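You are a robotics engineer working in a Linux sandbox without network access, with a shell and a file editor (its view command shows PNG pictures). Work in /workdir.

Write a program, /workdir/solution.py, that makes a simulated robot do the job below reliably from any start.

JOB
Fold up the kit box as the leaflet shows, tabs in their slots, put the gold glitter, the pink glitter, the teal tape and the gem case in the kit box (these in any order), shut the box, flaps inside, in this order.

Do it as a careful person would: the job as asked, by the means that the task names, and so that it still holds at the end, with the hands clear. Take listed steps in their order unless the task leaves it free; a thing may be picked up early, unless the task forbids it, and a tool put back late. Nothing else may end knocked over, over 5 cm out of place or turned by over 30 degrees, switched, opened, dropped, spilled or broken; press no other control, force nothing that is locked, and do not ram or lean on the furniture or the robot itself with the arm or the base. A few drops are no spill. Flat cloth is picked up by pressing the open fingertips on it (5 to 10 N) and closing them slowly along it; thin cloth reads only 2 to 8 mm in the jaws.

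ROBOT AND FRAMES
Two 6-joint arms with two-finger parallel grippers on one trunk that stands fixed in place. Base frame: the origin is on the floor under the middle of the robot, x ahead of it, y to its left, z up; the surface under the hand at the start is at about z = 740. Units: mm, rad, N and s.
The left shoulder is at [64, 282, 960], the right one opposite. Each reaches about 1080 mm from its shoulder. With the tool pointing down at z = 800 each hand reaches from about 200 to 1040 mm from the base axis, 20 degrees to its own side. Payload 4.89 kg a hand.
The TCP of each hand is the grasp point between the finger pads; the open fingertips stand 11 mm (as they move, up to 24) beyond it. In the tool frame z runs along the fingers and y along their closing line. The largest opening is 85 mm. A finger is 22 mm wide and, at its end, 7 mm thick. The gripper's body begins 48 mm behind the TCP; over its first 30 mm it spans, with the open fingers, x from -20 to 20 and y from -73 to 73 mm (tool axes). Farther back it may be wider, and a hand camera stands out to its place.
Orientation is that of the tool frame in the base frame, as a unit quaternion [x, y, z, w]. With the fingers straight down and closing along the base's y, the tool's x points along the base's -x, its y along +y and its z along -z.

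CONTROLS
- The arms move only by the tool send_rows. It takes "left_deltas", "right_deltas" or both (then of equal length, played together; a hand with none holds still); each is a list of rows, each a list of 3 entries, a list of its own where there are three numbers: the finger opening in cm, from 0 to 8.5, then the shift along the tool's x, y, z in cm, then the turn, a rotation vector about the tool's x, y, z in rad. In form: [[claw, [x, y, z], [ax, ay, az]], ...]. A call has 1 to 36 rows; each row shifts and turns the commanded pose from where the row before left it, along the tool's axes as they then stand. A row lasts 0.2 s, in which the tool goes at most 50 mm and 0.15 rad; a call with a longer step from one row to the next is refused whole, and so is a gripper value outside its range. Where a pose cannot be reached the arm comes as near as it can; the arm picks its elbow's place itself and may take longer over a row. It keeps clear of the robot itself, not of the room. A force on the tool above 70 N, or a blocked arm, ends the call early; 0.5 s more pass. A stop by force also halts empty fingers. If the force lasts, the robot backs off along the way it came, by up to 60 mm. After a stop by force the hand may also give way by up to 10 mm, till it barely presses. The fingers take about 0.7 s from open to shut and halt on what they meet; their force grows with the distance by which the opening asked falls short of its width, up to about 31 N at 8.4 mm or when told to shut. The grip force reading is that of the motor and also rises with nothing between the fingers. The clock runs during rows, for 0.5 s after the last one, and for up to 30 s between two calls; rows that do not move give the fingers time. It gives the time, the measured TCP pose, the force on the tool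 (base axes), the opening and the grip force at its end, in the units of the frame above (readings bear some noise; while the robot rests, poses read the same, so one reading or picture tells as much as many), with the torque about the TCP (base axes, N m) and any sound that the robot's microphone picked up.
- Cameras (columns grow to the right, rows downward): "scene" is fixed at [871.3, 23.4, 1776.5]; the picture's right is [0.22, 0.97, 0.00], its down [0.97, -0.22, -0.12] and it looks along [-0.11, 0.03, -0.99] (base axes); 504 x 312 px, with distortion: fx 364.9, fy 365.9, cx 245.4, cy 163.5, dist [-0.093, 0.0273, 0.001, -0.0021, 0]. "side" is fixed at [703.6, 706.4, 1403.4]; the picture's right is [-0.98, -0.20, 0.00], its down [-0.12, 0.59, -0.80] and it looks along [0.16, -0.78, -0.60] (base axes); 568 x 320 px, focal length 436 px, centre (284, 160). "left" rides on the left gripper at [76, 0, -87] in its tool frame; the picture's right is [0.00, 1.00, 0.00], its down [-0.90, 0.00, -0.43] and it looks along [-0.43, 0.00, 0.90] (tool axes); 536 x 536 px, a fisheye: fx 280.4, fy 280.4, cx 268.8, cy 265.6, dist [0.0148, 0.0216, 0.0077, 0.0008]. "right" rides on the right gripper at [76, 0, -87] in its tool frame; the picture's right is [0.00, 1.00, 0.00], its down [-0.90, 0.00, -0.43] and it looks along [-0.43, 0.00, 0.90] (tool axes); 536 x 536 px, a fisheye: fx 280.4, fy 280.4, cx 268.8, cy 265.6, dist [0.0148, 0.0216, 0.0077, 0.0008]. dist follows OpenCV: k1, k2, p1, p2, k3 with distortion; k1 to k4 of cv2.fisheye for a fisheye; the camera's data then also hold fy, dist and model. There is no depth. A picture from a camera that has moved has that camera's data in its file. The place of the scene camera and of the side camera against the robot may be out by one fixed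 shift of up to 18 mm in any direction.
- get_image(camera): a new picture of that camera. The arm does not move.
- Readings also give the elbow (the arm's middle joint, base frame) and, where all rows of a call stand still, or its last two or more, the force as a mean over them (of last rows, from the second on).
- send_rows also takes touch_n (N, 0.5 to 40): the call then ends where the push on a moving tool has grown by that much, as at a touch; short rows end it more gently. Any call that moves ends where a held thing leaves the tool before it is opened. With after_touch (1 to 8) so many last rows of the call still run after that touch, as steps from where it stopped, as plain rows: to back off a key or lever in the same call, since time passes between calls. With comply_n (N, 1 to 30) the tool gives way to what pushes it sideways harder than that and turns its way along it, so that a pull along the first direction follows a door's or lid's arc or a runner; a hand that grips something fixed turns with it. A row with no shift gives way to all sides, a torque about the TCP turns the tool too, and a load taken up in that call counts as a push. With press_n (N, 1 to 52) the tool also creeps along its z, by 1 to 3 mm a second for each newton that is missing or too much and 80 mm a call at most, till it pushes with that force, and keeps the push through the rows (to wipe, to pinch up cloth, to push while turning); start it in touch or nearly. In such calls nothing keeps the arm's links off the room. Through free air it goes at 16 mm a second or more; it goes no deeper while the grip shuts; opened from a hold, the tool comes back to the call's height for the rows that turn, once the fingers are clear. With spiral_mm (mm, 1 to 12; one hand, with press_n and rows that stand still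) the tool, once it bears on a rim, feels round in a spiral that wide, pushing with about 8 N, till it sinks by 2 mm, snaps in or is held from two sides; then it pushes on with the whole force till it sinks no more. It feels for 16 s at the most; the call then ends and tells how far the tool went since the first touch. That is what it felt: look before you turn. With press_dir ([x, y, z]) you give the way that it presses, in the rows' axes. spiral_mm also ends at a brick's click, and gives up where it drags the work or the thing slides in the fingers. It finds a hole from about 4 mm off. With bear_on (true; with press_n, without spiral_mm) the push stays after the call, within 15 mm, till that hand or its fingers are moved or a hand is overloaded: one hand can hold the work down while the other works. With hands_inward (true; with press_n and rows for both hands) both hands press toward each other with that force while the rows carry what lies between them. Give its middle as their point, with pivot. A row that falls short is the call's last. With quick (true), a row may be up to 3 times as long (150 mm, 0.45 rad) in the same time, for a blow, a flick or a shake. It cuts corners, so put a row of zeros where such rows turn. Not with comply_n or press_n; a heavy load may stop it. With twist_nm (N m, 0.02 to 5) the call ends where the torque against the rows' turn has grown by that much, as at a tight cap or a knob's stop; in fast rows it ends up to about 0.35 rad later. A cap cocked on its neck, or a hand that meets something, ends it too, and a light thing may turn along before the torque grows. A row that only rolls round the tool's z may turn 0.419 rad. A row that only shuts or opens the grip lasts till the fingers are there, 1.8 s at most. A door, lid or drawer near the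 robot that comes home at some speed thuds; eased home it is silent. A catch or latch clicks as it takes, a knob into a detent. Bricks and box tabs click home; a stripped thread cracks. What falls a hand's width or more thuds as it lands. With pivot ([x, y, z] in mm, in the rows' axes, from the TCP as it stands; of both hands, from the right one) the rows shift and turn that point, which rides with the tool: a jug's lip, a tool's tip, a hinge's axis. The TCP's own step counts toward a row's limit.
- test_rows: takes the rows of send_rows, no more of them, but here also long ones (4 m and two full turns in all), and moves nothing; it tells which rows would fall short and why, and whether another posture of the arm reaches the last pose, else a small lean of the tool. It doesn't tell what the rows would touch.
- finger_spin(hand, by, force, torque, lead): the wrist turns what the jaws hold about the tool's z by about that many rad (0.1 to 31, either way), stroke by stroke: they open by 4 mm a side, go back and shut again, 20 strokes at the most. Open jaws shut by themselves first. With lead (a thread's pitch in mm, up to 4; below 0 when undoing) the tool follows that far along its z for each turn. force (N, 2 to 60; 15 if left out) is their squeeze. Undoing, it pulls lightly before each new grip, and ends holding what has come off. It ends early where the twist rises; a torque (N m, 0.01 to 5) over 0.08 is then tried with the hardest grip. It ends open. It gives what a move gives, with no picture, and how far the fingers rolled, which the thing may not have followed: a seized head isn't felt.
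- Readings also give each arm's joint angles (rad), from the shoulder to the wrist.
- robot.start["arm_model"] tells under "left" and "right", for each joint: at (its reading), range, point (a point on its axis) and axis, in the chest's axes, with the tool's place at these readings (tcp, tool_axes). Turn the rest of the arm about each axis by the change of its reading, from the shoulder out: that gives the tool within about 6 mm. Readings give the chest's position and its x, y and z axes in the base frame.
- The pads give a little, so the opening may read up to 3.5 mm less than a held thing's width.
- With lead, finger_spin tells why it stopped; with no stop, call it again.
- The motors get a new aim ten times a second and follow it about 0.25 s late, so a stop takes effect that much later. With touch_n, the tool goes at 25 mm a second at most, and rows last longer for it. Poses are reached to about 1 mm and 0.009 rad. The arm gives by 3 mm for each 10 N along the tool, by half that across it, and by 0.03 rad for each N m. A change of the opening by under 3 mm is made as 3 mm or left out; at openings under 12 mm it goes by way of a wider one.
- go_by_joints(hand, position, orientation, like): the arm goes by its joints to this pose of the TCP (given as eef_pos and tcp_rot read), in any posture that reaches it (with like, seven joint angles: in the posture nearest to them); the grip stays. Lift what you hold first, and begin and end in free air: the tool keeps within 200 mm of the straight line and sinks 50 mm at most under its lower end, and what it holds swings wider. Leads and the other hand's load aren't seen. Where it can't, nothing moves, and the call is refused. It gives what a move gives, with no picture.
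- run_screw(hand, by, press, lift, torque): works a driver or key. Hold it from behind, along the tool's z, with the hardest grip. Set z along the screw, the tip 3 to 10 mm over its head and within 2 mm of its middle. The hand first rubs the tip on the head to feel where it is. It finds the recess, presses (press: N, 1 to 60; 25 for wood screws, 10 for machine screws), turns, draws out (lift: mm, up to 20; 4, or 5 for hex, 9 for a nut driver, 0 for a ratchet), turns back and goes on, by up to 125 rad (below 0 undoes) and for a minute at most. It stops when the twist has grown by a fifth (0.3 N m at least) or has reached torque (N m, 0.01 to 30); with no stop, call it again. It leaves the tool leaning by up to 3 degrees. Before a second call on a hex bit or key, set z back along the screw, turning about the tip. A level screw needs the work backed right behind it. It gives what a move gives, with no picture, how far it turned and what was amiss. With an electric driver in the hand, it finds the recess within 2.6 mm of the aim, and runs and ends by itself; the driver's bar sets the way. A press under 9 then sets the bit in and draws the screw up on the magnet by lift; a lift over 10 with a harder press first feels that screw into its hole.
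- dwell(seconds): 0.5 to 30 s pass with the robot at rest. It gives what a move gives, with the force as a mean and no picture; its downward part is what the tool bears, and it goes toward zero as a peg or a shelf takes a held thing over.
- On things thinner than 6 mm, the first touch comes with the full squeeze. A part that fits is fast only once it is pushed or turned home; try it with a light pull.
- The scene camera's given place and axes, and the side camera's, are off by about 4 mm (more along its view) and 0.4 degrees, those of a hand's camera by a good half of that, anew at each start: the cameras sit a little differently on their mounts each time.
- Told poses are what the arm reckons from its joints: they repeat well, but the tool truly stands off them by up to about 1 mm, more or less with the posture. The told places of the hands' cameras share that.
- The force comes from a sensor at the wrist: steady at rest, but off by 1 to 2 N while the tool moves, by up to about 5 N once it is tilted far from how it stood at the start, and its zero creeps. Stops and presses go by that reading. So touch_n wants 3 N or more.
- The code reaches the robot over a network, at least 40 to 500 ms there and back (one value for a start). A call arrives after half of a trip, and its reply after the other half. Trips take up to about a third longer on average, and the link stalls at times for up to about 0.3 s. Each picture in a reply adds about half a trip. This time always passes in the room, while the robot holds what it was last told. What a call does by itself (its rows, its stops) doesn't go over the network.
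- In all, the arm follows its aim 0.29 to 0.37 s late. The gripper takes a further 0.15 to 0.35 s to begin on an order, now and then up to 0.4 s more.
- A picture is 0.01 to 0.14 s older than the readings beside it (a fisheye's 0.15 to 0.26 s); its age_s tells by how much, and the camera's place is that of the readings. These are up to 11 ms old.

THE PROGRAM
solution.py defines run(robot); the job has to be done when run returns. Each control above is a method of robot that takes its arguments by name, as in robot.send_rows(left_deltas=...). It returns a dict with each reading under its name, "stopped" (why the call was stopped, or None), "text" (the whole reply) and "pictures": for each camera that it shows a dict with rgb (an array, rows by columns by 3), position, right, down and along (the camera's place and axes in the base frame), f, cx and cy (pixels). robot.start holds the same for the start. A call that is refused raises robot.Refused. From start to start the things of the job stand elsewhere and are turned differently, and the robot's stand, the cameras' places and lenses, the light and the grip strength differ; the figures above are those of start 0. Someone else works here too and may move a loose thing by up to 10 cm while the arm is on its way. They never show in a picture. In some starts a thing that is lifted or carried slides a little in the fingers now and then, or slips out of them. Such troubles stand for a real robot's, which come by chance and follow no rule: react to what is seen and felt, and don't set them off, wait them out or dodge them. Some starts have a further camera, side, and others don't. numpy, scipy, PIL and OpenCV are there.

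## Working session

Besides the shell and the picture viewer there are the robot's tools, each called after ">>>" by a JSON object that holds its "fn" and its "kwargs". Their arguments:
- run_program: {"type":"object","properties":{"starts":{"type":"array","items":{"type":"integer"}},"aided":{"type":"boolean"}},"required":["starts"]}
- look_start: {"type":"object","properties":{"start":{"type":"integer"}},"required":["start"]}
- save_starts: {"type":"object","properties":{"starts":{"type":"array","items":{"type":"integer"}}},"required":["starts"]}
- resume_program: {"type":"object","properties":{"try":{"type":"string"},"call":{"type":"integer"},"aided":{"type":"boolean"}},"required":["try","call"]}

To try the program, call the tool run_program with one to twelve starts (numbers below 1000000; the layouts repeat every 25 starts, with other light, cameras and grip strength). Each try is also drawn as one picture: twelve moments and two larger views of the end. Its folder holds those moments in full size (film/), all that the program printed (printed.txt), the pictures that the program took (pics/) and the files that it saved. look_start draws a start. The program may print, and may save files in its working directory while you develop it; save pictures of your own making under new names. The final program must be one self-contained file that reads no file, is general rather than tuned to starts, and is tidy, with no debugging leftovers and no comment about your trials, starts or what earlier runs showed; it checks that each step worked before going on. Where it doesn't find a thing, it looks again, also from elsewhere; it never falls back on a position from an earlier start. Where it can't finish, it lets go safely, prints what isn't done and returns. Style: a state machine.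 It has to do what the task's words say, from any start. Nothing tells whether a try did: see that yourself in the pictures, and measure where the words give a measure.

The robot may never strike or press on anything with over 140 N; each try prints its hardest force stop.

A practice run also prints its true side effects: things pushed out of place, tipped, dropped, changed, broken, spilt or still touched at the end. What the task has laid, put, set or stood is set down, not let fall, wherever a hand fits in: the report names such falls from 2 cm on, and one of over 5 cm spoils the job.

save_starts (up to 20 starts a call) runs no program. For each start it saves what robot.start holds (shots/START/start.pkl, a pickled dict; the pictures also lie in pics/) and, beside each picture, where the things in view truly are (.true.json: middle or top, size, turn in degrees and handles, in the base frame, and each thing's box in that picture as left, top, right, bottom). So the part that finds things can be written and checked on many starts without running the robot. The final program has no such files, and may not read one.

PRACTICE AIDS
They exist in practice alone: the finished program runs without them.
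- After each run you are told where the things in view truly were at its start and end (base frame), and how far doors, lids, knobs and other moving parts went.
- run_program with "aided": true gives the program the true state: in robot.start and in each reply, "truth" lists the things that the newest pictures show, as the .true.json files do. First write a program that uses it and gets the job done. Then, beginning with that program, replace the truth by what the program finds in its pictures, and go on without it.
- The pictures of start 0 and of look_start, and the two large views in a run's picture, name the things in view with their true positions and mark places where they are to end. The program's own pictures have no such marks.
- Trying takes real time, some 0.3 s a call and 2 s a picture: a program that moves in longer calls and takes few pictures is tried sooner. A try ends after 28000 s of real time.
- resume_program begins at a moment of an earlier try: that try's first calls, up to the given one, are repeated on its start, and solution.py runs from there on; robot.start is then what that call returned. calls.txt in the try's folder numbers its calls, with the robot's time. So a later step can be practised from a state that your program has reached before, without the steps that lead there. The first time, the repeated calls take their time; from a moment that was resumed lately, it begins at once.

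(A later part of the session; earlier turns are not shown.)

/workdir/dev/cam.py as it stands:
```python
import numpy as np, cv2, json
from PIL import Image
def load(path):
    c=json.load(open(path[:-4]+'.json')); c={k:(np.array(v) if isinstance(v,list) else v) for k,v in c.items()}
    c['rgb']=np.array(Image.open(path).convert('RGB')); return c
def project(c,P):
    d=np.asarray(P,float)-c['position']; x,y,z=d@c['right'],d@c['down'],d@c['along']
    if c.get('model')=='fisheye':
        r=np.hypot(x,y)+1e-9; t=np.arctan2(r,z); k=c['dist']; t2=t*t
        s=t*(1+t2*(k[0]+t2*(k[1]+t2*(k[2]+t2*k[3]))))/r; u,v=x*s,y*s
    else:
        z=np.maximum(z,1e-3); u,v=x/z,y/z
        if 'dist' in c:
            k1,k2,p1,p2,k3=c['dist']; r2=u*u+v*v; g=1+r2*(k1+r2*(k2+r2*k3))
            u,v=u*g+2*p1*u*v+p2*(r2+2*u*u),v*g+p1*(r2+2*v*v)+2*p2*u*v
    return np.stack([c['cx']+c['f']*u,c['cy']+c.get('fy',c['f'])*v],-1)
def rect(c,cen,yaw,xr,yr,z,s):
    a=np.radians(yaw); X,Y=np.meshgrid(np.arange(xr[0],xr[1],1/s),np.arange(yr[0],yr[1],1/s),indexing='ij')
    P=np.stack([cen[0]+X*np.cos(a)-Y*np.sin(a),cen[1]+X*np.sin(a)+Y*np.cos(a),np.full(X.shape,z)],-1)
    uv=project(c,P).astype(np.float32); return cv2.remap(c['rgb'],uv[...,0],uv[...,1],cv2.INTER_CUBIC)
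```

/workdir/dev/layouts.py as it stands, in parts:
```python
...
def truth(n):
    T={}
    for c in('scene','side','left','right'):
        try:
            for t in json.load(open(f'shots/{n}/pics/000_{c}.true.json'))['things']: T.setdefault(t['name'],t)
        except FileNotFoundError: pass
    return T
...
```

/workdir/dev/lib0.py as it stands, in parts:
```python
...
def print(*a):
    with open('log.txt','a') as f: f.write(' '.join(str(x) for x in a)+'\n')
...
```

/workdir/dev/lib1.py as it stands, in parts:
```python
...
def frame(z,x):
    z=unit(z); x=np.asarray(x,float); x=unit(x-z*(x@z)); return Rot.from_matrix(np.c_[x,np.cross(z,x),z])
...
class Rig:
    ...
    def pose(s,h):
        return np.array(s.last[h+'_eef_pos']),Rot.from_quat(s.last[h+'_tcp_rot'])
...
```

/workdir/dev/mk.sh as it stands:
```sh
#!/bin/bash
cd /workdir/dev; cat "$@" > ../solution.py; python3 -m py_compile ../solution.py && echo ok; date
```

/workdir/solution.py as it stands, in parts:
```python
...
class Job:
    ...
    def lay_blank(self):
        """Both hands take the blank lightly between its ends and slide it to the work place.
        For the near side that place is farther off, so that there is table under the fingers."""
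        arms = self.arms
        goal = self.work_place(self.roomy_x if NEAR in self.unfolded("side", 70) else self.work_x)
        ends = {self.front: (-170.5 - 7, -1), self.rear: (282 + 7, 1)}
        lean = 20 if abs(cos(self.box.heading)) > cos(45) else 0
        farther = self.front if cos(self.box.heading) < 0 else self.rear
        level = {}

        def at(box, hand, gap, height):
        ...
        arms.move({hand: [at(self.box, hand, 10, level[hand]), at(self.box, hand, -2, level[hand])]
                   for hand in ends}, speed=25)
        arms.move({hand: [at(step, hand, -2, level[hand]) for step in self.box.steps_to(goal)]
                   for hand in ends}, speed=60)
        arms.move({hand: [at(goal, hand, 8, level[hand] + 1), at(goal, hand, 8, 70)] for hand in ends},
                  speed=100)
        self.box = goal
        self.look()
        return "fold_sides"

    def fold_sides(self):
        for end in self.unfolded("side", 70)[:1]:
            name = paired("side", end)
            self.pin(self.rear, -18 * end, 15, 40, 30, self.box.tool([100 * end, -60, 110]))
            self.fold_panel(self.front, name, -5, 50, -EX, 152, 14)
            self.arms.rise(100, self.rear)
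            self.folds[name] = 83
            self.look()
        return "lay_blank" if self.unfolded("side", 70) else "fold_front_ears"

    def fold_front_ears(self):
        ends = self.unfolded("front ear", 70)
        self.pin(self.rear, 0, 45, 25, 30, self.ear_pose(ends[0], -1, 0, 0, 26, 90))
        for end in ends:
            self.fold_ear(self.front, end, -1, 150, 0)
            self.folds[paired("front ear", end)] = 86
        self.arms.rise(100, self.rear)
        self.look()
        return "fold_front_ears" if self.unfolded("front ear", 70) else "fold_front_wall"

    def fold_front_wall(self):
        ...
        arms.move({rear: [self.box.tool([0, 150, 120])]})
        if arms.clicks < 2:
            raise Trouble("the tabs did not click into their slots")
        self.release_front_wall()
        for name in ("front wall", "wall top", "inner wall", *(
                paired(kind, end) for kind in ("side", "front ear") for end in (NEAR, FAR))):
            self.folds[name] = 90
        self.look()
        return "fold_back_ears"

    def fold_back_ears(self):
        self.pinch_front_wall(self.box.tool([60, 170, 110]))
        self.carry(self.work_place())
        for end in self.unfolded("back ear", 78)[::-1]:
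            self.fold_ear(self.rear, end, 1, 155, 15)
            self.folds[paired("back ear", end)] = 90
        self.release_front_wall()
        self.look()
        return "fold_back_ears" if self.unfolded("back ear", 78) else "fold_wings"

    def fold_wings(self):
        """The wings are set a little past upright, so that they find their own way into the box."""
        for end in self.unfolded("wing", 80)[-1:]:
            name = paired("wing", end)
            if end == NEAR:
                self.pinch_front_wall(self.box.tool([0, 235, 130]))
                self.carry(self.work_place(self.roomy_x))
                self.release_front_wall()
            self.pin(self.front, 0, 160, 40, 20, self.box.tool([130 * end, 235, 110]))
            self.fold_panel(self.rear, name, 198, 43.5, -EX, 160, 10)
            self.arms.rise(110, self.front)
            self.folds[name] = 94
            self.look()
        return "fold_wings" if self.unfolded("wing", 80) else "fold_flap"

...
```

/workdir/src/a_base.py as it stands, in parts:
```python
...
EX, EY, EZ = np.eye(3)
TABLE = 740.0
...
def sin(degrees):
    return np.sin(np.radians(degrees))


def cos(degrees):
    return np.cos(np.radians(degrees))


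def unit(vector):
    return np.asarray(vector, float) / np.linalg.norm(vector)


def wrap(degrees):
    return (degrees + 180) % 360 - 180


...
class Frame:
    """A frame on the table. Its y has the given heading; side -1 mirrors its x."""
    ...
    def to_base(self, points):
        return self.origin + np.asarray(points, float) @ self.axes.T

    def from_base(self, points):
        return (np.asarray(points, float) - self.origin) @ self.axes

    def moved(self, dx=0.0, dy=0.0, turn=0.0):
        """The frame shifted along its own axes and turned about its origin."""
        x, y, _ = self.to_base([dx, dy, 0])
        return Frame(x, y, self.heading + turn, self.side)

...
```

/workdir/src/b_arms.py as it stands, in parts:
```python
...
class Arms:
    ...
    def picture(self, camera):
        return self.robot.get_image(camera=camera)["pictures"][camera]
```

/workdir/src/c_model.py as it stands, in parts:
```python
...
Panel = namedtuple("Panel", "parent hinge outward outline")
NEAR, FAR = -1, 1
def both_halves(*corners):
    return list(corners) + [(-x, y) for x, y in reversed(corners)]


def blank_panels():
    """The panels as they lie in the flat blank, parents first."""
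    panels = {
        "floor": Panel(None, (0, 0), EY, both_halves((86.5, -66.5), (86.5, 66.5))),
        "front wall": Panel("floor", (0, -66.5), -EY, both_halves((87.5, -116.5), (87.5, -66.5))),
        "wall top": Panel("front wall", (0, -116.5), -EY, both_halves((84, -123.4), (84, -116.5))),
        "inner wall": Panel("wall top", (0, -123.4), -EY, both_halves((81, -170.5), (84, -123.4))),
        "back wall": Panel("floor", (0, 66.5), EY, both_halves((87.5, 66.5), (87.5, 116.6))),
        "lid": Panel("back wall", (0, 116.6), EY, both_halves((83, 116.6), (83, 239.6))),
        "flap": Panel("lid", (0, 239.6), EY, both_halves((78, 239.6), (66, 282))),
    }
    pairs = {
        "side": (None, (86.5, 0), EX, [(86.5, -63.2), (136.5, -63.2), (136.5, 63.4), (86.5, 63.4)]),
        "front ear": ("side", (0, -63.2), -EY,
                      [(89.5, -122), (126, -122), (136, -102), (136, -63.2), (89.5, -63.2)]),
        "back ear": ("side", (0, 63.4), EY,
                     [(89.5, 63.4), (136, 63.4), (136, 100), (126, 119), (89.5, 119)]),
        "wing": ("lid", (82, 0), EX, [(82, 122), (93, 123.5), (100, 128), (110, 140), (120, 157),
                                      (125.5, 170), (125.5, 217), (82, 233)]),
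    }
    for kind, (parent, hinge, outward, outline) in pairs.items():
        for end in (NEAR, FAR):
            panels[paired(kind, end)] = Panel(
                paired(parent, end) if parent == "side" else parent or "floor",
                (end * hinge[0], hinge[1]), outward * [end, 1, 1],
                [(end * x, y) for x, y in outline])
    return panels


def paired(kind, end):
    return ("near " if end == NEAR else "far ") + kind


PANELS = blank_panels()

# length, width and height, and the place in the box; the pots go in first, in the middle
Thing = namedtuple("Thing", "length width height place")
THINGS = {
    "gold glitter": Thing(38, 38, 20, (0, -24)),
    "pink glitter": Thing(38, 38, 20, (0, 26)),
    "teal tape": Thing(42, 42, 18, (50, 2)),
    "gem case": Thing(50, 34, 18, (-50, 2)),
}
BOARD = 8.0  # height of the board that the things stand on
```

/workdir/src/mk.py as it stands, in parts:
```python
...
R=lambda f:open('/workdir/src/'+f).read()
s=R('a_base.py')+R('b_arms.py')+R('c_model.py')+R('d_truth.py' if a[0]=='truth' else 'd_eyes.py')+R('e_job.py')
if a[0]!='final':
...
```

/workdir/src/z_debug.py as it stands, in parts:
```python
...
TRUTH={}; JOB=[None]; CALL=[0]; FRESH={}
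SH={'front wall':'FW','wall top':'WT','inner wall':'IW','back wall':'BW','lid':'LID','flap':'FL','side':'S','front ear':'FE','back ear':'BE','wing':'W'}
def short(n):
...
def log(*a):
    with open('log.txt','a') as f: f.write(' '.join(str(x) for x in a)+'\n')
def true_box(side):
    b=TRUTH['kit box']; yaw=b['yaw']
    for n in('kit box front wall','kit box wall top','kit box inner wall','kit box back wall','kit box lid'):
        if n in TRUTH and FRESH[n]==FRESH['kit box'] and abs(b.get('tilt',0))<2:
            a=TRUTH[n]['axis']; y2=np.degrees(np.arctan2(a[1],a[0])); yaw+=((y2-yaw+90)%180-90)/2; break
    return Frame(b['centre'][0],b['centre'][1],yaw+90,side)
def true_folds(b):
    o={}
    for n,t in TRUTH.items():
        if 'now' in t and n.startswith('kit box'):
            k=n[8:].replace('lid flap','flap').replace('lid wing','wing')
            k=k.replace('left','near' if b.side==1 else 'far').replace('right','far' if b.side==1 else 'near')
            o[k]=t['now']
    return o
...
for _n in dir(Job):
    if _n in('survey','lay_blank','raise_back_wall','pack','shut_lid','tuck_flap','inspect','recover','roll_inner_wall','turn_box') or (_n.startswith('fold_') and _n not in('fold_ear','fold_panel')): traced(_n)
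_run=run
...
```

```bash
cd /workdir/src; python3 - <<'E'
s=open('c_model.py').read()
s=s.replace('''        "inner wall": Panel("wall top", (0, -123.4), -EY, both_halves((81, -170.5), (84, -123.4))),
''','''        "inner wall": Panel("wall top", (0, -123.4), -EY, both_halves(
            (31, -170.5), (31, -173.5), (65, -173.5), (65, -170.5), (81, -170.5), (84, -123.4))),
''')
s=s.replace('''PANELS = blank_panels()
''','''PANELS = blank_panels()
SLOTS = [[(end * x, y, 3.1) for x, y in ((29, -61.5), (66, -61.5), (66, -57), (29, -57))]
         for end in (NEAR, FAR)]

Face = namedtuple("Face", "corners normal white")


def panel_faces(name):
    """The faces of a panel of the flat blank: both sides, and its edges, white where creased."""
    outline = np.array(PANELS[name].outline, float)
    creases = [panel for key, panel in PANELS.items()
               if panel.parent and name in (key, panel.parent)]
    faces = [Face([(*corner, z) for corner in outline], up * EZ, True) for z, up in ((0, -1), (3, 1))]
    sense = np.sign(cv2.contourArea(outline.astype(np.float32), oriented=True))
    for a, b in zip(outline, np.roll(outline, -1, 0)):
        creased = any(abs(((a + b) / 2 - crease.hinge) @ crease.outward[:2]) < 1.2
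                      for crease in creases)
        faces.append(Face([(*a, 0), (*b, 0), (*b, 3), (*a, 3)],
                          sense * unit([b[1] - a[1], a[0] - b[0], 0]), creased))
    if name == "floor":
        faces += [Face(slot, EZ, False) for slot in SLOTS]
    return faces


class Shape:
    """The faces of the card for given fold angles, in the box's frame."""

    FACES = {name: panel_faces(name) for name in PANELS}
    CORNERS = {name: np.vstack([face.corners for face in faces]) for name, faces in FACES.items()}
    NORMALS = {name: np.array([face.normal for face in faces]) for name, faces in FACES.items()}
    WHITE = [face.white for faces in FACES.values() for face in faces]
    SIZES = np.array([len(face.corners) for faces in FACES.values() for face in faces])
    FIRST = np.cumsum(SIZES) - SIZES

    def __init__(self, folds):
        placed = {None: (np.eye(3), np.zeros(3))}
        corners, normals = [], []
        for name, panel in PANELS.items():
            axis = np.cross(panel.outward, EZ)
            fold = Rotation.from_rotvec(axis * np.radians(folds[name])).as_matrix()
            hinge = np.array([*panel.hinge, 1.5])
            turn, shift = placed[panel.parent]
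            turn, shift = placed[name] = turn @ fold, turn @ (hinge - fold @ hinge) + shift
            corners.append(self.CORNERS[name] @ turn.T + shift)
            normals.append(self.NORMALS[name] @ turn.T)
        self.corners, self.normals = np.vstack(corners), np.vstack(normals)
        self.middles = np.add.reduceat(self.corners, self.FIRST) / self.SIZES[:, None]

''')
open('c_model.py','w').write(s)
E
cat > d_eyes.py <<'E'


# ---------------------------------------------------------------------------------------- the eyes

def project(picture, points):
    """Pixels of points in the base frame, and whether the picture shows them."""
    offset = points - np.array(picture["position"])
    x, y, z = (offset @ np.array(picture[axis]) for axis in ("right", "down", "along"))
    k = picture.get("dist", np.zeros(5))
    if picture.get("model") == "fisheye":
        radius = np.hypot(x, y) + 1e-9
        angle = np.arctan2(radius, z)
        gain = angle * np.polyval([*k[::-1], 1], angle ** 2) / radius
        u, v = x * gain, y * gain
    else:
        u, v = x / np.maximum(z, 1), y / np.maximum(z, 1)
        r2 = u * u + v * v
        gain = 1 + r2 * (k[0] + r2 * (k[1] + r2 * k[4]))
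        u, v = (u * gain + 2 * k[2] * u * v + k[3] * (r2 + 2 * u * u),
                v * gain + 2 * k[3] * u * v + k[2] * (r2 + 2 * v * v))
    column = picture["cx"] + picture["f"] * u
    row = picture["cy"] + picture.get("fy", picture["f"]) * v
    rows, columns = picture["rgb"].shape[:2]
    shown = ((z > 0.4 * np.hypot(x, y)) & (column > 1) & (column < columns - 2)
             & (row > 1) & (row < rows - 2))
    return column.astype(np.float32), row.astype(np.float32), shown


def disc(radius):
    return cv2.getStructuringElement(cv2.MORPH_ELLIPSE, (2 * max(1, round(radius)) + 1,) * 2)


def blur(image, sigma):
    return cv2.GaussianBlur(image.astype(np.float32), (0, 0), sigma)


class View:
    """A picture redrawn on a level plane: columns run along the base's x, rows along its y."""

    def __init__(self, picture, middle, reach, height, scale):
        self.eye, self.plane, self.scale = np.array(picture["position"]), TABLE + height, scale
        self.corner = np.asarray(middle[:2], float) - reach
        steps = np.arange(int(2 * reach * scale)) / scale
        x, y = np.meshgrid(self.corner[0] + steps, self.corner[1] + steps)
        column, row, shown = project(picture, np.stack([x, y, np.full_like(x, self.plane)], -1))
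        rgb = np.asarray(picture["rgb"], np.float32)
        light = rgb.max(2)
        robot = (light < 0.36 * np.percentile(light, 80)).astype(np.uint8)
        robot = cv2.dilate(cv2.morphologyEx(robot, cv2.MORPH_OPEN, disc(4)), disc(3))
        self.seen = shown & (cv2.remap(robot, column, row, cv2.INTER_NEAREST) == 0)
        self.rgb = cv2.remap(rgb, column, row, cv2.INTER_LINEAR) + 8

    def pixels(self, points):
        depth = np.maximum(self.eye[2] - points[:, 2:], 30)
        on_plane = self.eye[:2] + (points[:, :2] - self.eye[:2]) * (self.eye[2] - self.plane) / depth
        return (on_plane - self.corner) * self.scale

    def place(self, pixel):
        return self.corner + np.asarray(pixel) / self.scale


class CardView(View):
    """A view in which the white card is told from the table by being less yellow."""

    def calibrate(self, region):
        """Takes the card's colour from a region that holds a good deal of it."""
        blue = blur(np.log(self.rgb[..., 2] / self.rgb[..., 0]), 0.7)
        sample = blue[region & self.seen & (np.abs(blue) < 0.35)]
        level = np.percentile(sample, 85) - 0.015 if sample.size else 0.0
        light = self.rgb.max(2)
        line = light / cv2.morphologyEx(light, cv2.MORPH_CLOSE, disc(4 * self.scale))
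        card = np.clip(1.25 - np.abs(blue - level) / 0.12, 0, 1) * np.clip(4 * line - 2, 0, 1)
        self.card = ((2 * card - 1) * self.seen).astype(np.float32)
        around = blur(self.card, 8 * self.scale) / (blur(self.seen, 8 * self.scale) + 1e-3)
        self.merit = (self.card - 0.8 * around) * self.seen

    def draw(self, box, shape):
        """The white of the card as it would show; higher faces hide lower ones."""
        canvas = np.zeros(self.seen.shape, np.uint8)
        corners = np.round(self.pixels(box.to_base(shape.corners)) * 16).astype(np.int32)
        facing = ((box.from_base(self.eye) - shape.middles) * shape.normals).sum(1) > 0
        for i in np.argsort(shape.middles[:, 2]):
            if facing[i]:
                polygon = corners[shape.FIRST[i]:shape.FIRST[i] + shape.SIZES[i]]
                cv2.fillPoly(canvas, [polygon], int(shape.WHITE[i]), shift=4)
        return canvas

    def score(self, box, shape):
        return cv2.sumElems(cv2.copyTo(self.merit, self.draw(box, shape)))[0] / self.scale ** 2

    def slide(self, box, shape, turns, reach):
        """The best score, and its pose, among these turns and all shifts up to `reach`."""
        pad = round(reach * self.scale)
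        merit = np.pad(self.merit, pad)
        best = (-np.inf, box)
        for turn in turns:
            turned = Frame(box.x, box.y, box.heading + turn, box.side)
            scores = cv2.matchTemplate(merit, self.draw(turned, shape).astype(np.float32), cv2.TM_CCORR)
            _, score, _, peak = cv2.minMaxLoc(scores)
            if score > best[0]:
                dx, dy = (np.array(peak) - pad) / self.scale
                best = (score, Frame(box.x + dx, box.y + dy, turned.heading, box.side))
        return best

    def climb(self, box, shape):
        """Improves a pose by ever smaller steps."""
        best = self.score(box, shape)
        for step in 2, 1, 0.5:
            for _ in range(8):
                nearby = [box.moved(*(sign * step * way)) for sign in (1, -1)
                          for way in np.array([[1, 0, 0], [0, 1, 0], [0, 0, 0.4], [0.5, 0, 0.4]])]
                scores = [self.score(pose, shape) for pose in nearby]
                if max(scores) <= best:
                    break
                best, box = max(scores), nearby[int(np.argmax(scores))]
        return box

    def agreement(self, box, shape):
        """How well the picture bears out the drawn outline: near 1 if it does, near 0 if not."""
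        drawn = self.draw(box, shape)
        rim = (cv2.morphologyEx(drawn, cv2.MORPH_GRADIENT, disc(6 * self.scale)) > 0) & self.seen
        inside, outside = self.card[rim & (drawn > 0)], self.card[rim & (drawn == 0)]
        return (inside.mean() - outside.mean()) / 2 if min(inside.size, outside.size) > 200 else 0.0


def search_blank(picture):
    """The likeliest pose of the flat blank anywhere on the table in front of the robot."""
    view = CardView(picture, (780, 0), 640, 3, 0.3)
    region = np.zeros_like(view.seen)
    (left, top), (right, bottom) = view.pixels(np.array([[600, -450, TABLE], [950, 450, TABLE]]))
    region[int(top):int(bottom), int(left):int(right)] = True
    view.calibrate(region)
    flat = Shape(dict.fromkeys(PANELS, 0))
    _, box = view.slide(Frame(780, 0, 0), flat, range(0, 360, 5), 450)
    box = view.climb(box, flat)
    return box if view.agreement(box, flat) > 0.3 else None


def fit_folds(views, poses, folds, names, angles):
    """Tries other angles for each named crease in turn; the old angle stays unless it is beaten."""
    for name in names:
        def merit(angle):
            shape = Shape({**folds, name: angle})
            return (sum(view.score(pose, shape) for view, pose in zip(views, poses))
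                    - 0.8 * min(abs(angle - folds[name]), 40))
        folds[name] = max([folds[name], *angles(folds[name])], key=merit)


def find_box(pictures, box, folds, doubtful):
    """The pose and the fold angles that fit the pictures, or None. `box` and `folds` are what is
    expected; the doubtful creases are tried at all angles."""
    folds = dict(folds)
    shape = Shape(folds)
    middle = box.to_base([0, 50, 0])
    coarse, fine = ([CardView(picture, middle, 330, 3, scale) for picture in pictures]
                    for scale in (0.33, 1))
    for view in coarse + fine:
        view.calibrate(view.draw(box, shape) > 0)
    for turns, reach in (range(-4, 5, 2), 15), (range(-45, 46, 3), 130):
        trial = dict(folds)
        poses = [view.slide(box, Shape(trial), turns, reach)[1] for view in coarse]
        for _ in range(2):
            poses = [view.climb(pose, Shape(trial)) for view, pose in zip(fine, poses)]
            fit_folds(fine, poses, trial, doubtful, lambda angle: range(-24, 127, 6))
            fit_folds(fine, poses, trial, [name for name in PANELS if trial[name]],
                      lambda angle: angle + np.array([-6, -4, -2, 2, 4, 6]))
        poses = [view.climb(pose, Shape(trial)) for view, pose in zip(fine, poses)]
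        marks = [view.agreement(pose, Shape(trial)) for view, pose in zip(fine, poses)]
        DEBUG.update(poses=poses, marks=marks, views=fine, folds=trial)
        x, y, heading = np.array([(pose.x, pose.y, pose.heading) for pose in poses]).T
        if min(marks) > 0.45 and np.hypot(np.ptp(x), np.ptp(y)) < 14 and np.ptp(heading) < 4:
            return Frame(x.mean(), y.mean(), heading.mean(), box.side), trial
    return None
E
cat > ../dev/data.py <<'E'
import sys,json,glob,time; sys.path.insert(0,'/workdir/dev')
from cam import load
DEBUG={}
for f in('a_base','b_arms','c_model','d_eyes'): exec(open(f'/workdir/src/{f}.py').read())
def tbox(L):
    T,FR=L['truth'],L['fresh']; b=T['kit box']; yaw=b['yaw']
    for n in('kit box front wall','kit box wall top','kit box inner wall','kit box back wall','kit box lid'):
        if n in T and FR[n]==FR['kit box'] and abs(b.get('tilt',0))<2:
            a=T[n]['axis']; y2=np.degrees(np.arctan2(a[1],a[0])); yaw+=((y2-yaw+90)%180-90)/2; break
    return Frame(b['centre'][0],b['centre'][1],yaw+90,L['side'] or 1)
def tfolds(L):
    o=dict(L['folds'])
    for n,t in L['truth'].items():
        if 'now' in t and n.startswith('kit box'):
            k=n[8:].replace('lid flap','flap').replace('lid wing','wing')
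            k=k.replace('left','near' if L['side']==1 else 'far').replace('right','far' if L['side']==1 else 'near'); o[k]=t['now']
    return o
def looks(run):
    Ls=[json.loads(l) for l in open(run+'/looks.jsonl')]
    fs=sorted(f for f in glob.glob(run+'/pics/*.png') if not f.split('/')[-1].startswith('000_'))
    fs=fs[-len(Ls):]
    for L,f in zip(Ls,fs): assert f.endswith(L['camera']+'.png'),(f,L['camera']); L['file']=f
    return Ls
def pairs(run):
    Ls=looks(run); return [(a,b) for a,b in zip(Ls,Ls[1:]) if '/look:' in a['where'] and '/look:' in b['where'] and a['camera']=='left' and b['call']==a['call']+1]
def overlay(v,pose,folds):
    d=v.draw(pose,Shape(folds)); im=np.clip(v.rgb,0,255).astype(np.uint8); c=np.repeat(((v.card+1)*110).astype(np.uint8)[...,None],3,2)
    e=(d>0)&(cv2.erode(d,np.ones((3,3)))==0); c[e]=(255,0,0); return im,c
E
cat > ../dev/t_blank.py <<'E'
exec(open('/workdir/dev/data.py').read())
from layouts import truth
o=[]
for n in range(40):
    p=load(f'shots/{n}/pics/000_scene.png'); t=time.time(); b=search_blank(p); T=truth(n)['kit box']
    o.append(f"{n}:"+(f"{b.x-T['centre'][0]:.0f},{b.y-T['centre'][1]:.0f},{wrap(b.heading-T['yaw']-90):.0f}" if b else 'None'))
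print(' '.join(o),time.time()-t)
E
cd ..; python3 dev/t_blank.py
```

```text
0:-5,4,0 1:-6,-4,0 2:1,-3,0 3:8,-3,0 4:3,1,-1 5:-1,-1,0 6:-10,3,-0 7:4,2,0 8:5,3,-0 9:2,14,0 10:-0,-1,0 11:-8,3,-0 12:4,-5,-0 13:8,10,-0 14:-11,-4,0 15:9,-7,0 16:6,-12,-1 17:5,8,1 18:0,-4,-0 19:-4,4,-1 20:5,5,0 21:1,-3,-0 22:7,4,-0 23:-3,7,0 24:-8,5,0 25:3,11,0 26:5,-5,0 27:1,7,-1 28:2,7,0 29:-12,-7,0 30:-14,8,-0 31:7,-0,-0 32:7,8,0 33:-9,-1,0 34:3,11,-0 35:12,1,1 36:6,-8,0 37:11,2,-0 38:-6,-9,0 39:0,1,-0 1.3413653373718262
```

```bash
cd /workdir; cat > dev/t_box.py <<'E'
exec(open('/workdir/dev/data.py').read())
from PIL import Image
SH={'front wall':'FW','wall top':'WT','inner wall':'IW','back wall':'BW','lid':'LID','flap':'FL','side':'S','front ear':'FE','back ear':'BE','wing':'W'}
def short(n): return n[0]+SH[n.split(' ',1)[1]] if n.startswith(('near','far')) else SH.get(n,n)
verbose='-v' in sys.argv; shift='-s' in sys.argv; rng=np.random.default_rng(0)
for run in [r for a in sys.argv[1:] if a[0]!='-' for r in sorted(glob.glob(f'runs/{a}*'))]:
    E=[];M=[];bad=[];tiles=[]; t0=time.time()
    for a,b in pairs(run):
        T=tbox(b); tf=tfolds(b); prior=Frame(*a['prior'],a['side']); st=a['where'].split('/')[0]
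        if shift: an=rng.uniform(0,360); prior=prior.moved(100*cos(an),100*sin(an),rng.uniform(-20,20))
        folds=dict(a['folds'])
        for e in(NEAR,FAR):
            for k in('front ear','back ear'):
                if folds[paired('side',e)]>50 and abs(folds[paired(k,e)])<1: folds[paired(k,e)]=-12
        kinds={'fold_sides':['near side','far side'],'fold_front_ears':['near front ear','far front ear'],'fold_front_wall':['front wall'],'fold_back_ears':['near back ear','far back ear'],'fold_wings':['near wing','far wing'],'fold_flap':['flap'],'raise_back_wall':['back wall','lid'],'shut_lid':['lid']}.get(st,[])
        r=find_box([load(a['file']),load(b['file'])],prior,folds,kinds)
        D=DEBUG; pe=[(*T.from_base(p.origin)[:2],wrap(p.heading-T.heading)) for p in D['poses']]
        e=np.mean(pe,0); E.append(e); M.append(min(D['marks']))
        df=' '.join(f"{short(n)}{D['folds'][n]:.0f}/{tf[n]:.0f}" for n in PANELS if abs(D['folds'][n]-tf[n])>(4 if verbose else 7))
        if verbose: print(st[:14].ljust(14),'ok' if r else 'NO',np.round(e,1),np.round(np.subtract(*pe),1),np.round(D['marks'],2),df)
        elif df or not r: bad.append(f"{st[-9:]}:{'' if r else 'NO '}{df}")
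        tiles.append(np.vstack([overlay(v,p,D['folds'])[1][70:590:1,130:530] for v,p in zip(D['views'],D['poses'])]))
    if not E: continue
    E=np.array(E); print(run[5:],'mean',np.round(E.mean(0),1),'maxdev',np.round(np.abs(E-E.mean(0)).max(0),1),'max',np.round(np.abs(E).max(0),1),'mark',round(min(M),2),f't{(time.time()-t0)/len(E):.1f}',*bad)
    if verbose: Image.fromarray(np.hstack([tiles[i] for i in(1,5,9,-2,-1) if i<len(tiles)])).save('v/a.png')
E
python3 dev/t_box.py -v 037_start15
```

```text
survey         ok [1.3 1.8 0.4] [-2.5  0.3  0. ] [0.61 0.63] 
lay_blank      ok [2.5 1.  0.3] [-3.   2.   0.2] [0.6  0.65] 
fold_sides     ok [ 1.4  1.5 -0.2] [-4.5  1.  -0.4] [0.62 0.65] nFE-2/-11
lay_blank      ok [2.8 0.8 0. ] [-3.5  1.5  0. ] [0.63 0.61] nFE-1/-11
fold_sides     ok [2.2 0.5 0.1] [-4.   1.   0.2] [0.63 0.64] nFE-3/-11
fold_front_ear ok [2.  1.5 0.1] [-6.1  1.   0.2] [0.63 0.61] 
fold_front_wal ok [ 2.4  3.1 -0.2] [-5.3  2.   0.4] [0.69 0.69] WT88/94 nFE84/90
fold_back_ears ok [ 2.4  1.  -0.3] [-4.8 -1.   0. ] [0.65 0.67] 
fold_wings     ok [ 3.1  1.5 -0. ] [-3.5 -1.  -0.2] [0.66 0.65] fFE84/90
fold_wings     ok [ 3.4  1.5 -0.1] [-3.5 -1.  -0.4] [0.63 0.64] nFE84/90
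fold_flap      ok [3.  0.7 0.1] [-3.1 -1.5 -0.2] [0.62 0.65] 
raise_back_wal ok [ 1.8 -1.1  0. ] [-1.4  3.  -0.8] [0.59 0.52] 
pack           ok [ 2.5 -2.3 -0.2] [ 1.   3.6 -0.4] [0.55 0.51] 
pack           ok [ 2.5 -2.5 -0.1] [ 1.   4.1 -0.2] [0.58 0.51] 
pack           ok [ 3.2 -2.8 -0.2] [-0.2  4.6 -0. ] [0.63 0.49] FL68/60
pack           ok [ 2.8 -2.3 -0.2] [ 1.5  3.6 -0.4] [0.56 0.5 ] 
shut_lid       ok [ 1.8 -1.6  0. ] [-5.5  9.1  0. ] [0.65 0.69] FW95/89 nFE96/90 fFE98/90
037_start15 mean [ 2.4  0.1 -0. ] maxdev [1.2 3.  0.4] max [3.4 3.1 0.4] mark 0.49 t1.4
```

View /workdir/v/a.png

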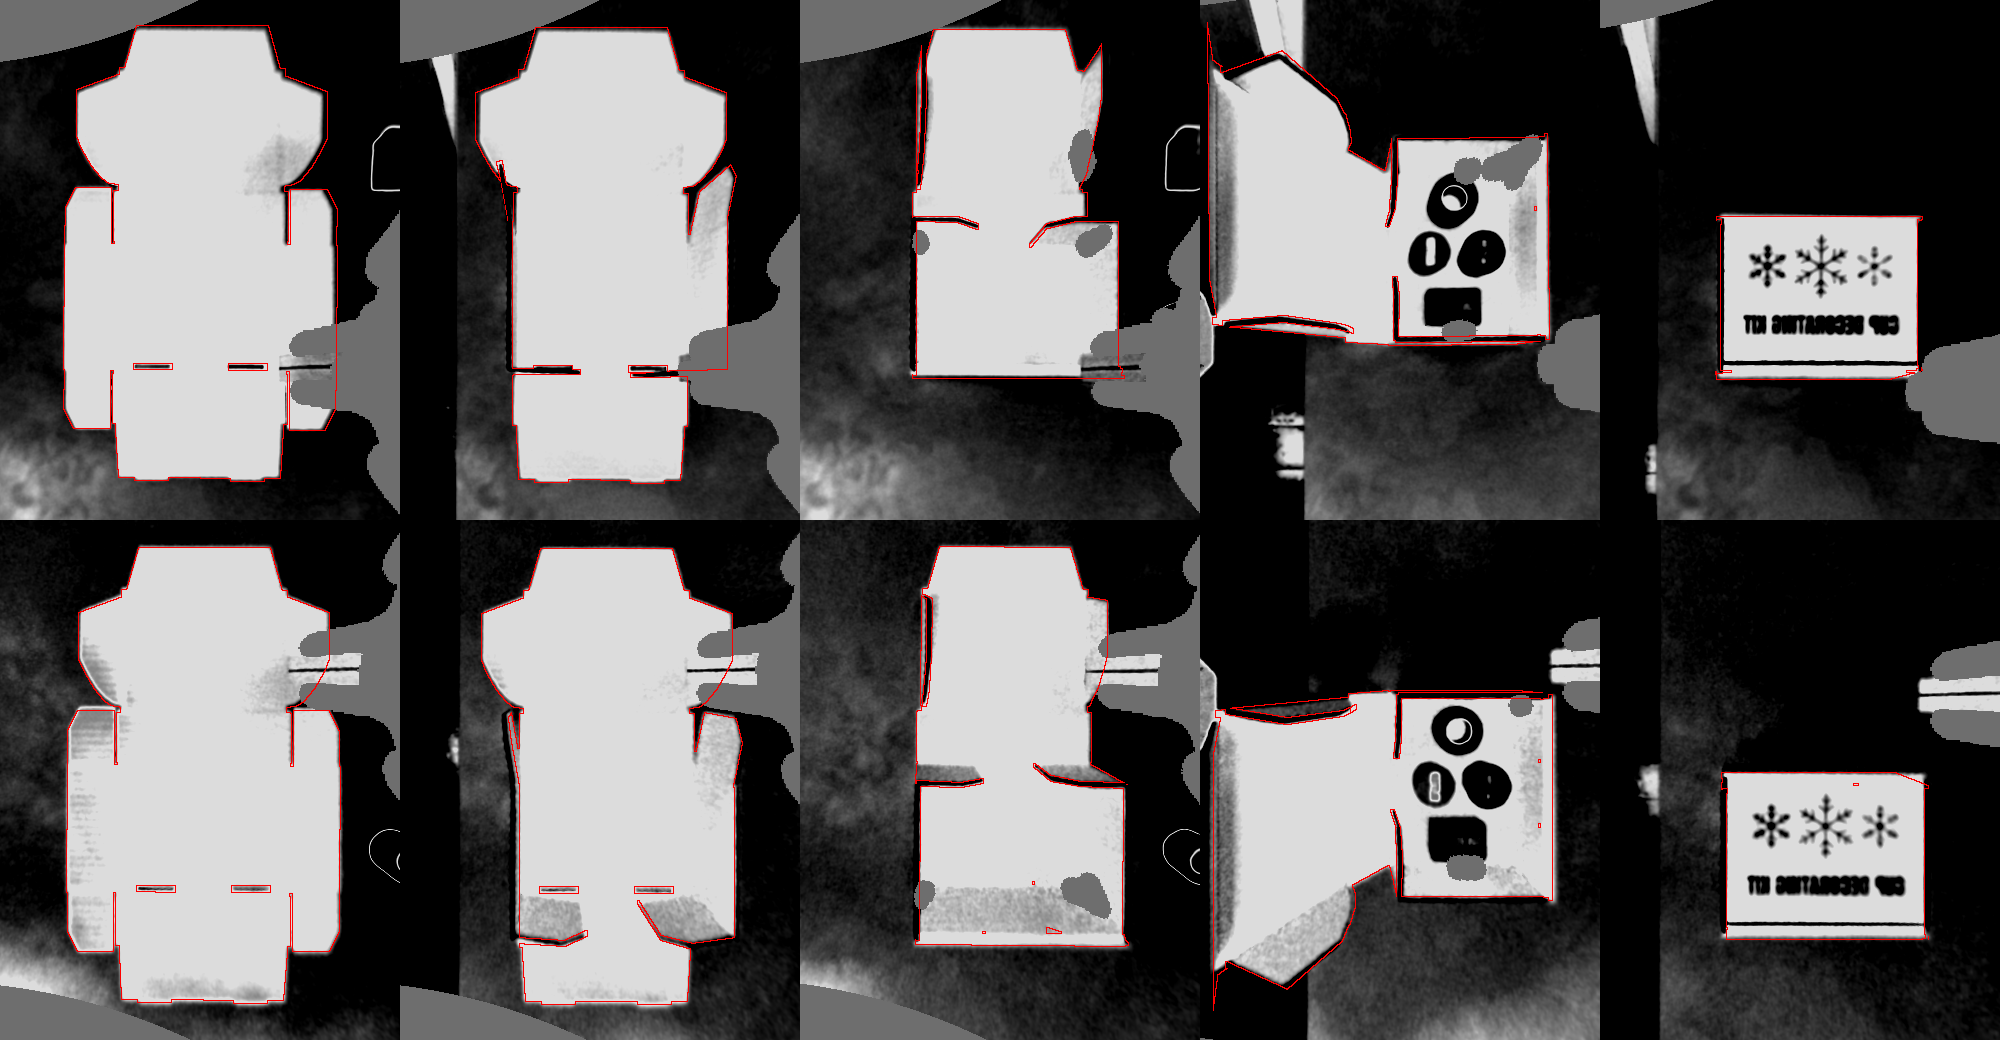

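```bash
cd /workdir; (python3 dev/t_box.py 034 035_start0 035_start12 035_start21 037_start13 > /tmp/a.txt &  python3 dev/t_box.py 037_start24 037_start4 037_start7 037_start8 > /tmp/b.txt; wait); cat /tmp/a.txt /tmp/b.txt
```

```text
034_start1 mean [-1.5  2.1  0.1] maxdev [4.5 3.1 0.4] max [3.8 3.8 0.4] mark 0.48 t1.4 lay_blank:nFE-1/-13 old_wings:nW12/0 back_wall:BW46/38 LID0/8 pack:FL72/60
035_start0 mean [-1.4  4.5  0.1] maxdev [ 3.8 54.9  2. ] max [ 5.3 59.3  2.1] mark 0.19 t1.7 old_sides:NO  lay_blank:NO BW12/0 LID12/-0 ront_ears:NO  ront_wall:WT90/79 IW86/100 old_wings:NO FL10/0 nW8/0 fold_flap:nFE82/90 shut_lid:nFE98/90 fFE98/90
035_start12 mean [-1.8  1.3  0.1] maxdev [3.9 4.8 0.2] max [4.6 3.8 0.3] mark 0.49 t1.3 old_sides:nFE-2/-11 lay_blank:nFE-3/-11 ront_wall:WT90/83 IW88/96 old_wings:nW10/0 pack:fFE98/90 shut_lid:FW99/90 nFE98/90 fFE98/90
035_start21 mean [0.  0.1 0. ] maxdev [2.  3.1 0.6] max [2.  3.2 0.6] mark 0.37 t1.3 survey:NO  lay_blank:NO  lay_blank:fBE8/0 old_sides:nFE-21/-11 ront_ears:NO  ront_wall:nFE82/90 fFE78/90 back_ears:fFE82/90 old_wings:fFE82/90 old_wings:fFE80/90 fold_flap:fFE80/90 back_wall:BW46/36 LID0/13
037_start13 mean [-1.2 -0.7  0.1] maxdev [0.7 0.7 0.1] max [1.8 1.  0.2] mark 0.52 t0.9 old_sides:nFE-4/-12 lay_blank:nFE-2/-12
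037_start24 mean [-1.1 -1.   0.1] maxdev [1.4 3.  0.3] max [2.5 2.8 0.4] mark 0.52 t1.4 old_wings:nW12/0 old_wings:WT84/92 shut_lid:nFE98/90 fFE98/90
037_start4 mean [ 0.4 -2.3  0. ] maxdev [4.3 2.1 0.6] max [3.9 3.7 0.6] mark 0.47 t1.3 old_sides:nFE-6/-13 lay_blank:nFE-23/-13 ront_wall:nFE80/90 fFE80/90 old_wings:nW8/0 old_wings:nFE82/90 back_wall:LID0/8
037_start7 mean [0.7 0.7 0.2] maxdev [1.1 2.  0.3] max [1.8 2.8 0.5] mark 0.51 t1.3 back_ears:nFE80/90 fFE82/90 old_wings:nFE82/90 shut_lid:fS98/90 nFE98/90 fFE98/90
037_start8 mean [ 0.9 -1.3  0.1] maxdev [1.6 1.4 0.3] max [2.4 2.4 0.4] mark 0.46 t1.5 old_sides:nFE-2/-10 lay_blank:nFE-2/-10 old_sides:nFE-0/-10 back_wall:BW46/38 LID0/7 shut_lid:nFE100/90 fFE82/90
```

```bash
cd /workdir; python3 dev/t_box.py -v 035_start0 | head -12; cat > dev/show.py <<'E'
exec(open('/workdir/dev/data.py').read())
from PIL import Image
tiles=[]
for spec in sys.argv[1:]:
    run,i=spec.split(':'); a,b=pairs(glob.glob(f'runs/{run}*')[0])[int(i)]
    T=tbox(b); tf=tfolds(b); col=[]
    for L in(a,b):
        v=CardView(load(L['file']),T.to_base([0,50,0]),330,3,1); v.calibrate(v.draw(T,Shape(tf))>0)
        col+=[x[70:590,130:530] for x in overlay(v,T,tf)]
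    tiles.append(np.hstack(col))
Image.fromarray(np.vstack(tiles)).save('v/a.png')
E
python3 dev/show.py 035_start0:3 035_start21:1
```

```text
survey         ok [-2.6  0.6  0. ] [ 1.2 -2.5  0. ] [0.61 0.67] 
lay_blank      ok [-2.8  0.   0. ] [ 0.5 -3.   0. ] [0.62 0.68] 
fold_sides     NO [-5.3 59.3  2.1] [   9.1 -123.7   -3.4] [0.57 0.19] 
lay_blank      NO [-1.5 -0.4  0.2] [ 0.2 -4.1 -0.2] [0.51 0.41] BW12/0 LID12/-0
fold_sides     ok [-1.5  0.  -0.3] [ 0.7 -3.   0.2] [0.61 0.65] 
fold_front_ear NO [-1.9  0.5 -0.4] [ 0.7 -3.   0.4] [0.57 0.45] 
fold_front_wal ok [-1.5  1.5  0.3] [ 0.2 -2.5  0. ] [0.65 0.58] WT90/79 IW86/100 fFE84/90
fold_back_ears ok [-1.5  1.3 -0.2] [ 1.  -2.6  0.4] [0.6  0.54] FL6/-0 fFE84/90
fold_wings     NO [-1.6 -0.2 -0.1] [-0.2 -1.5  0.2] [0.63 0.37] FL10/0 nFE84/90 fFE84/90 nW8/0 fW100/95
fold_wings     ok [-2.2 -0.2 -0.3] [ 2.  -2.5  0.6] [0.64 0.58] fFE84/90
fold_flap      ok [-1.1 -0.2  0.3] [-0.2 -2.   0. ] [0.64 0.55] nFE82/90 fFE84/90
raise_back_wal ok [1.3 3.3 0. ] [-2.5  0.5  0. ] [0.58 0.47] BW44/40 LID0/4
```

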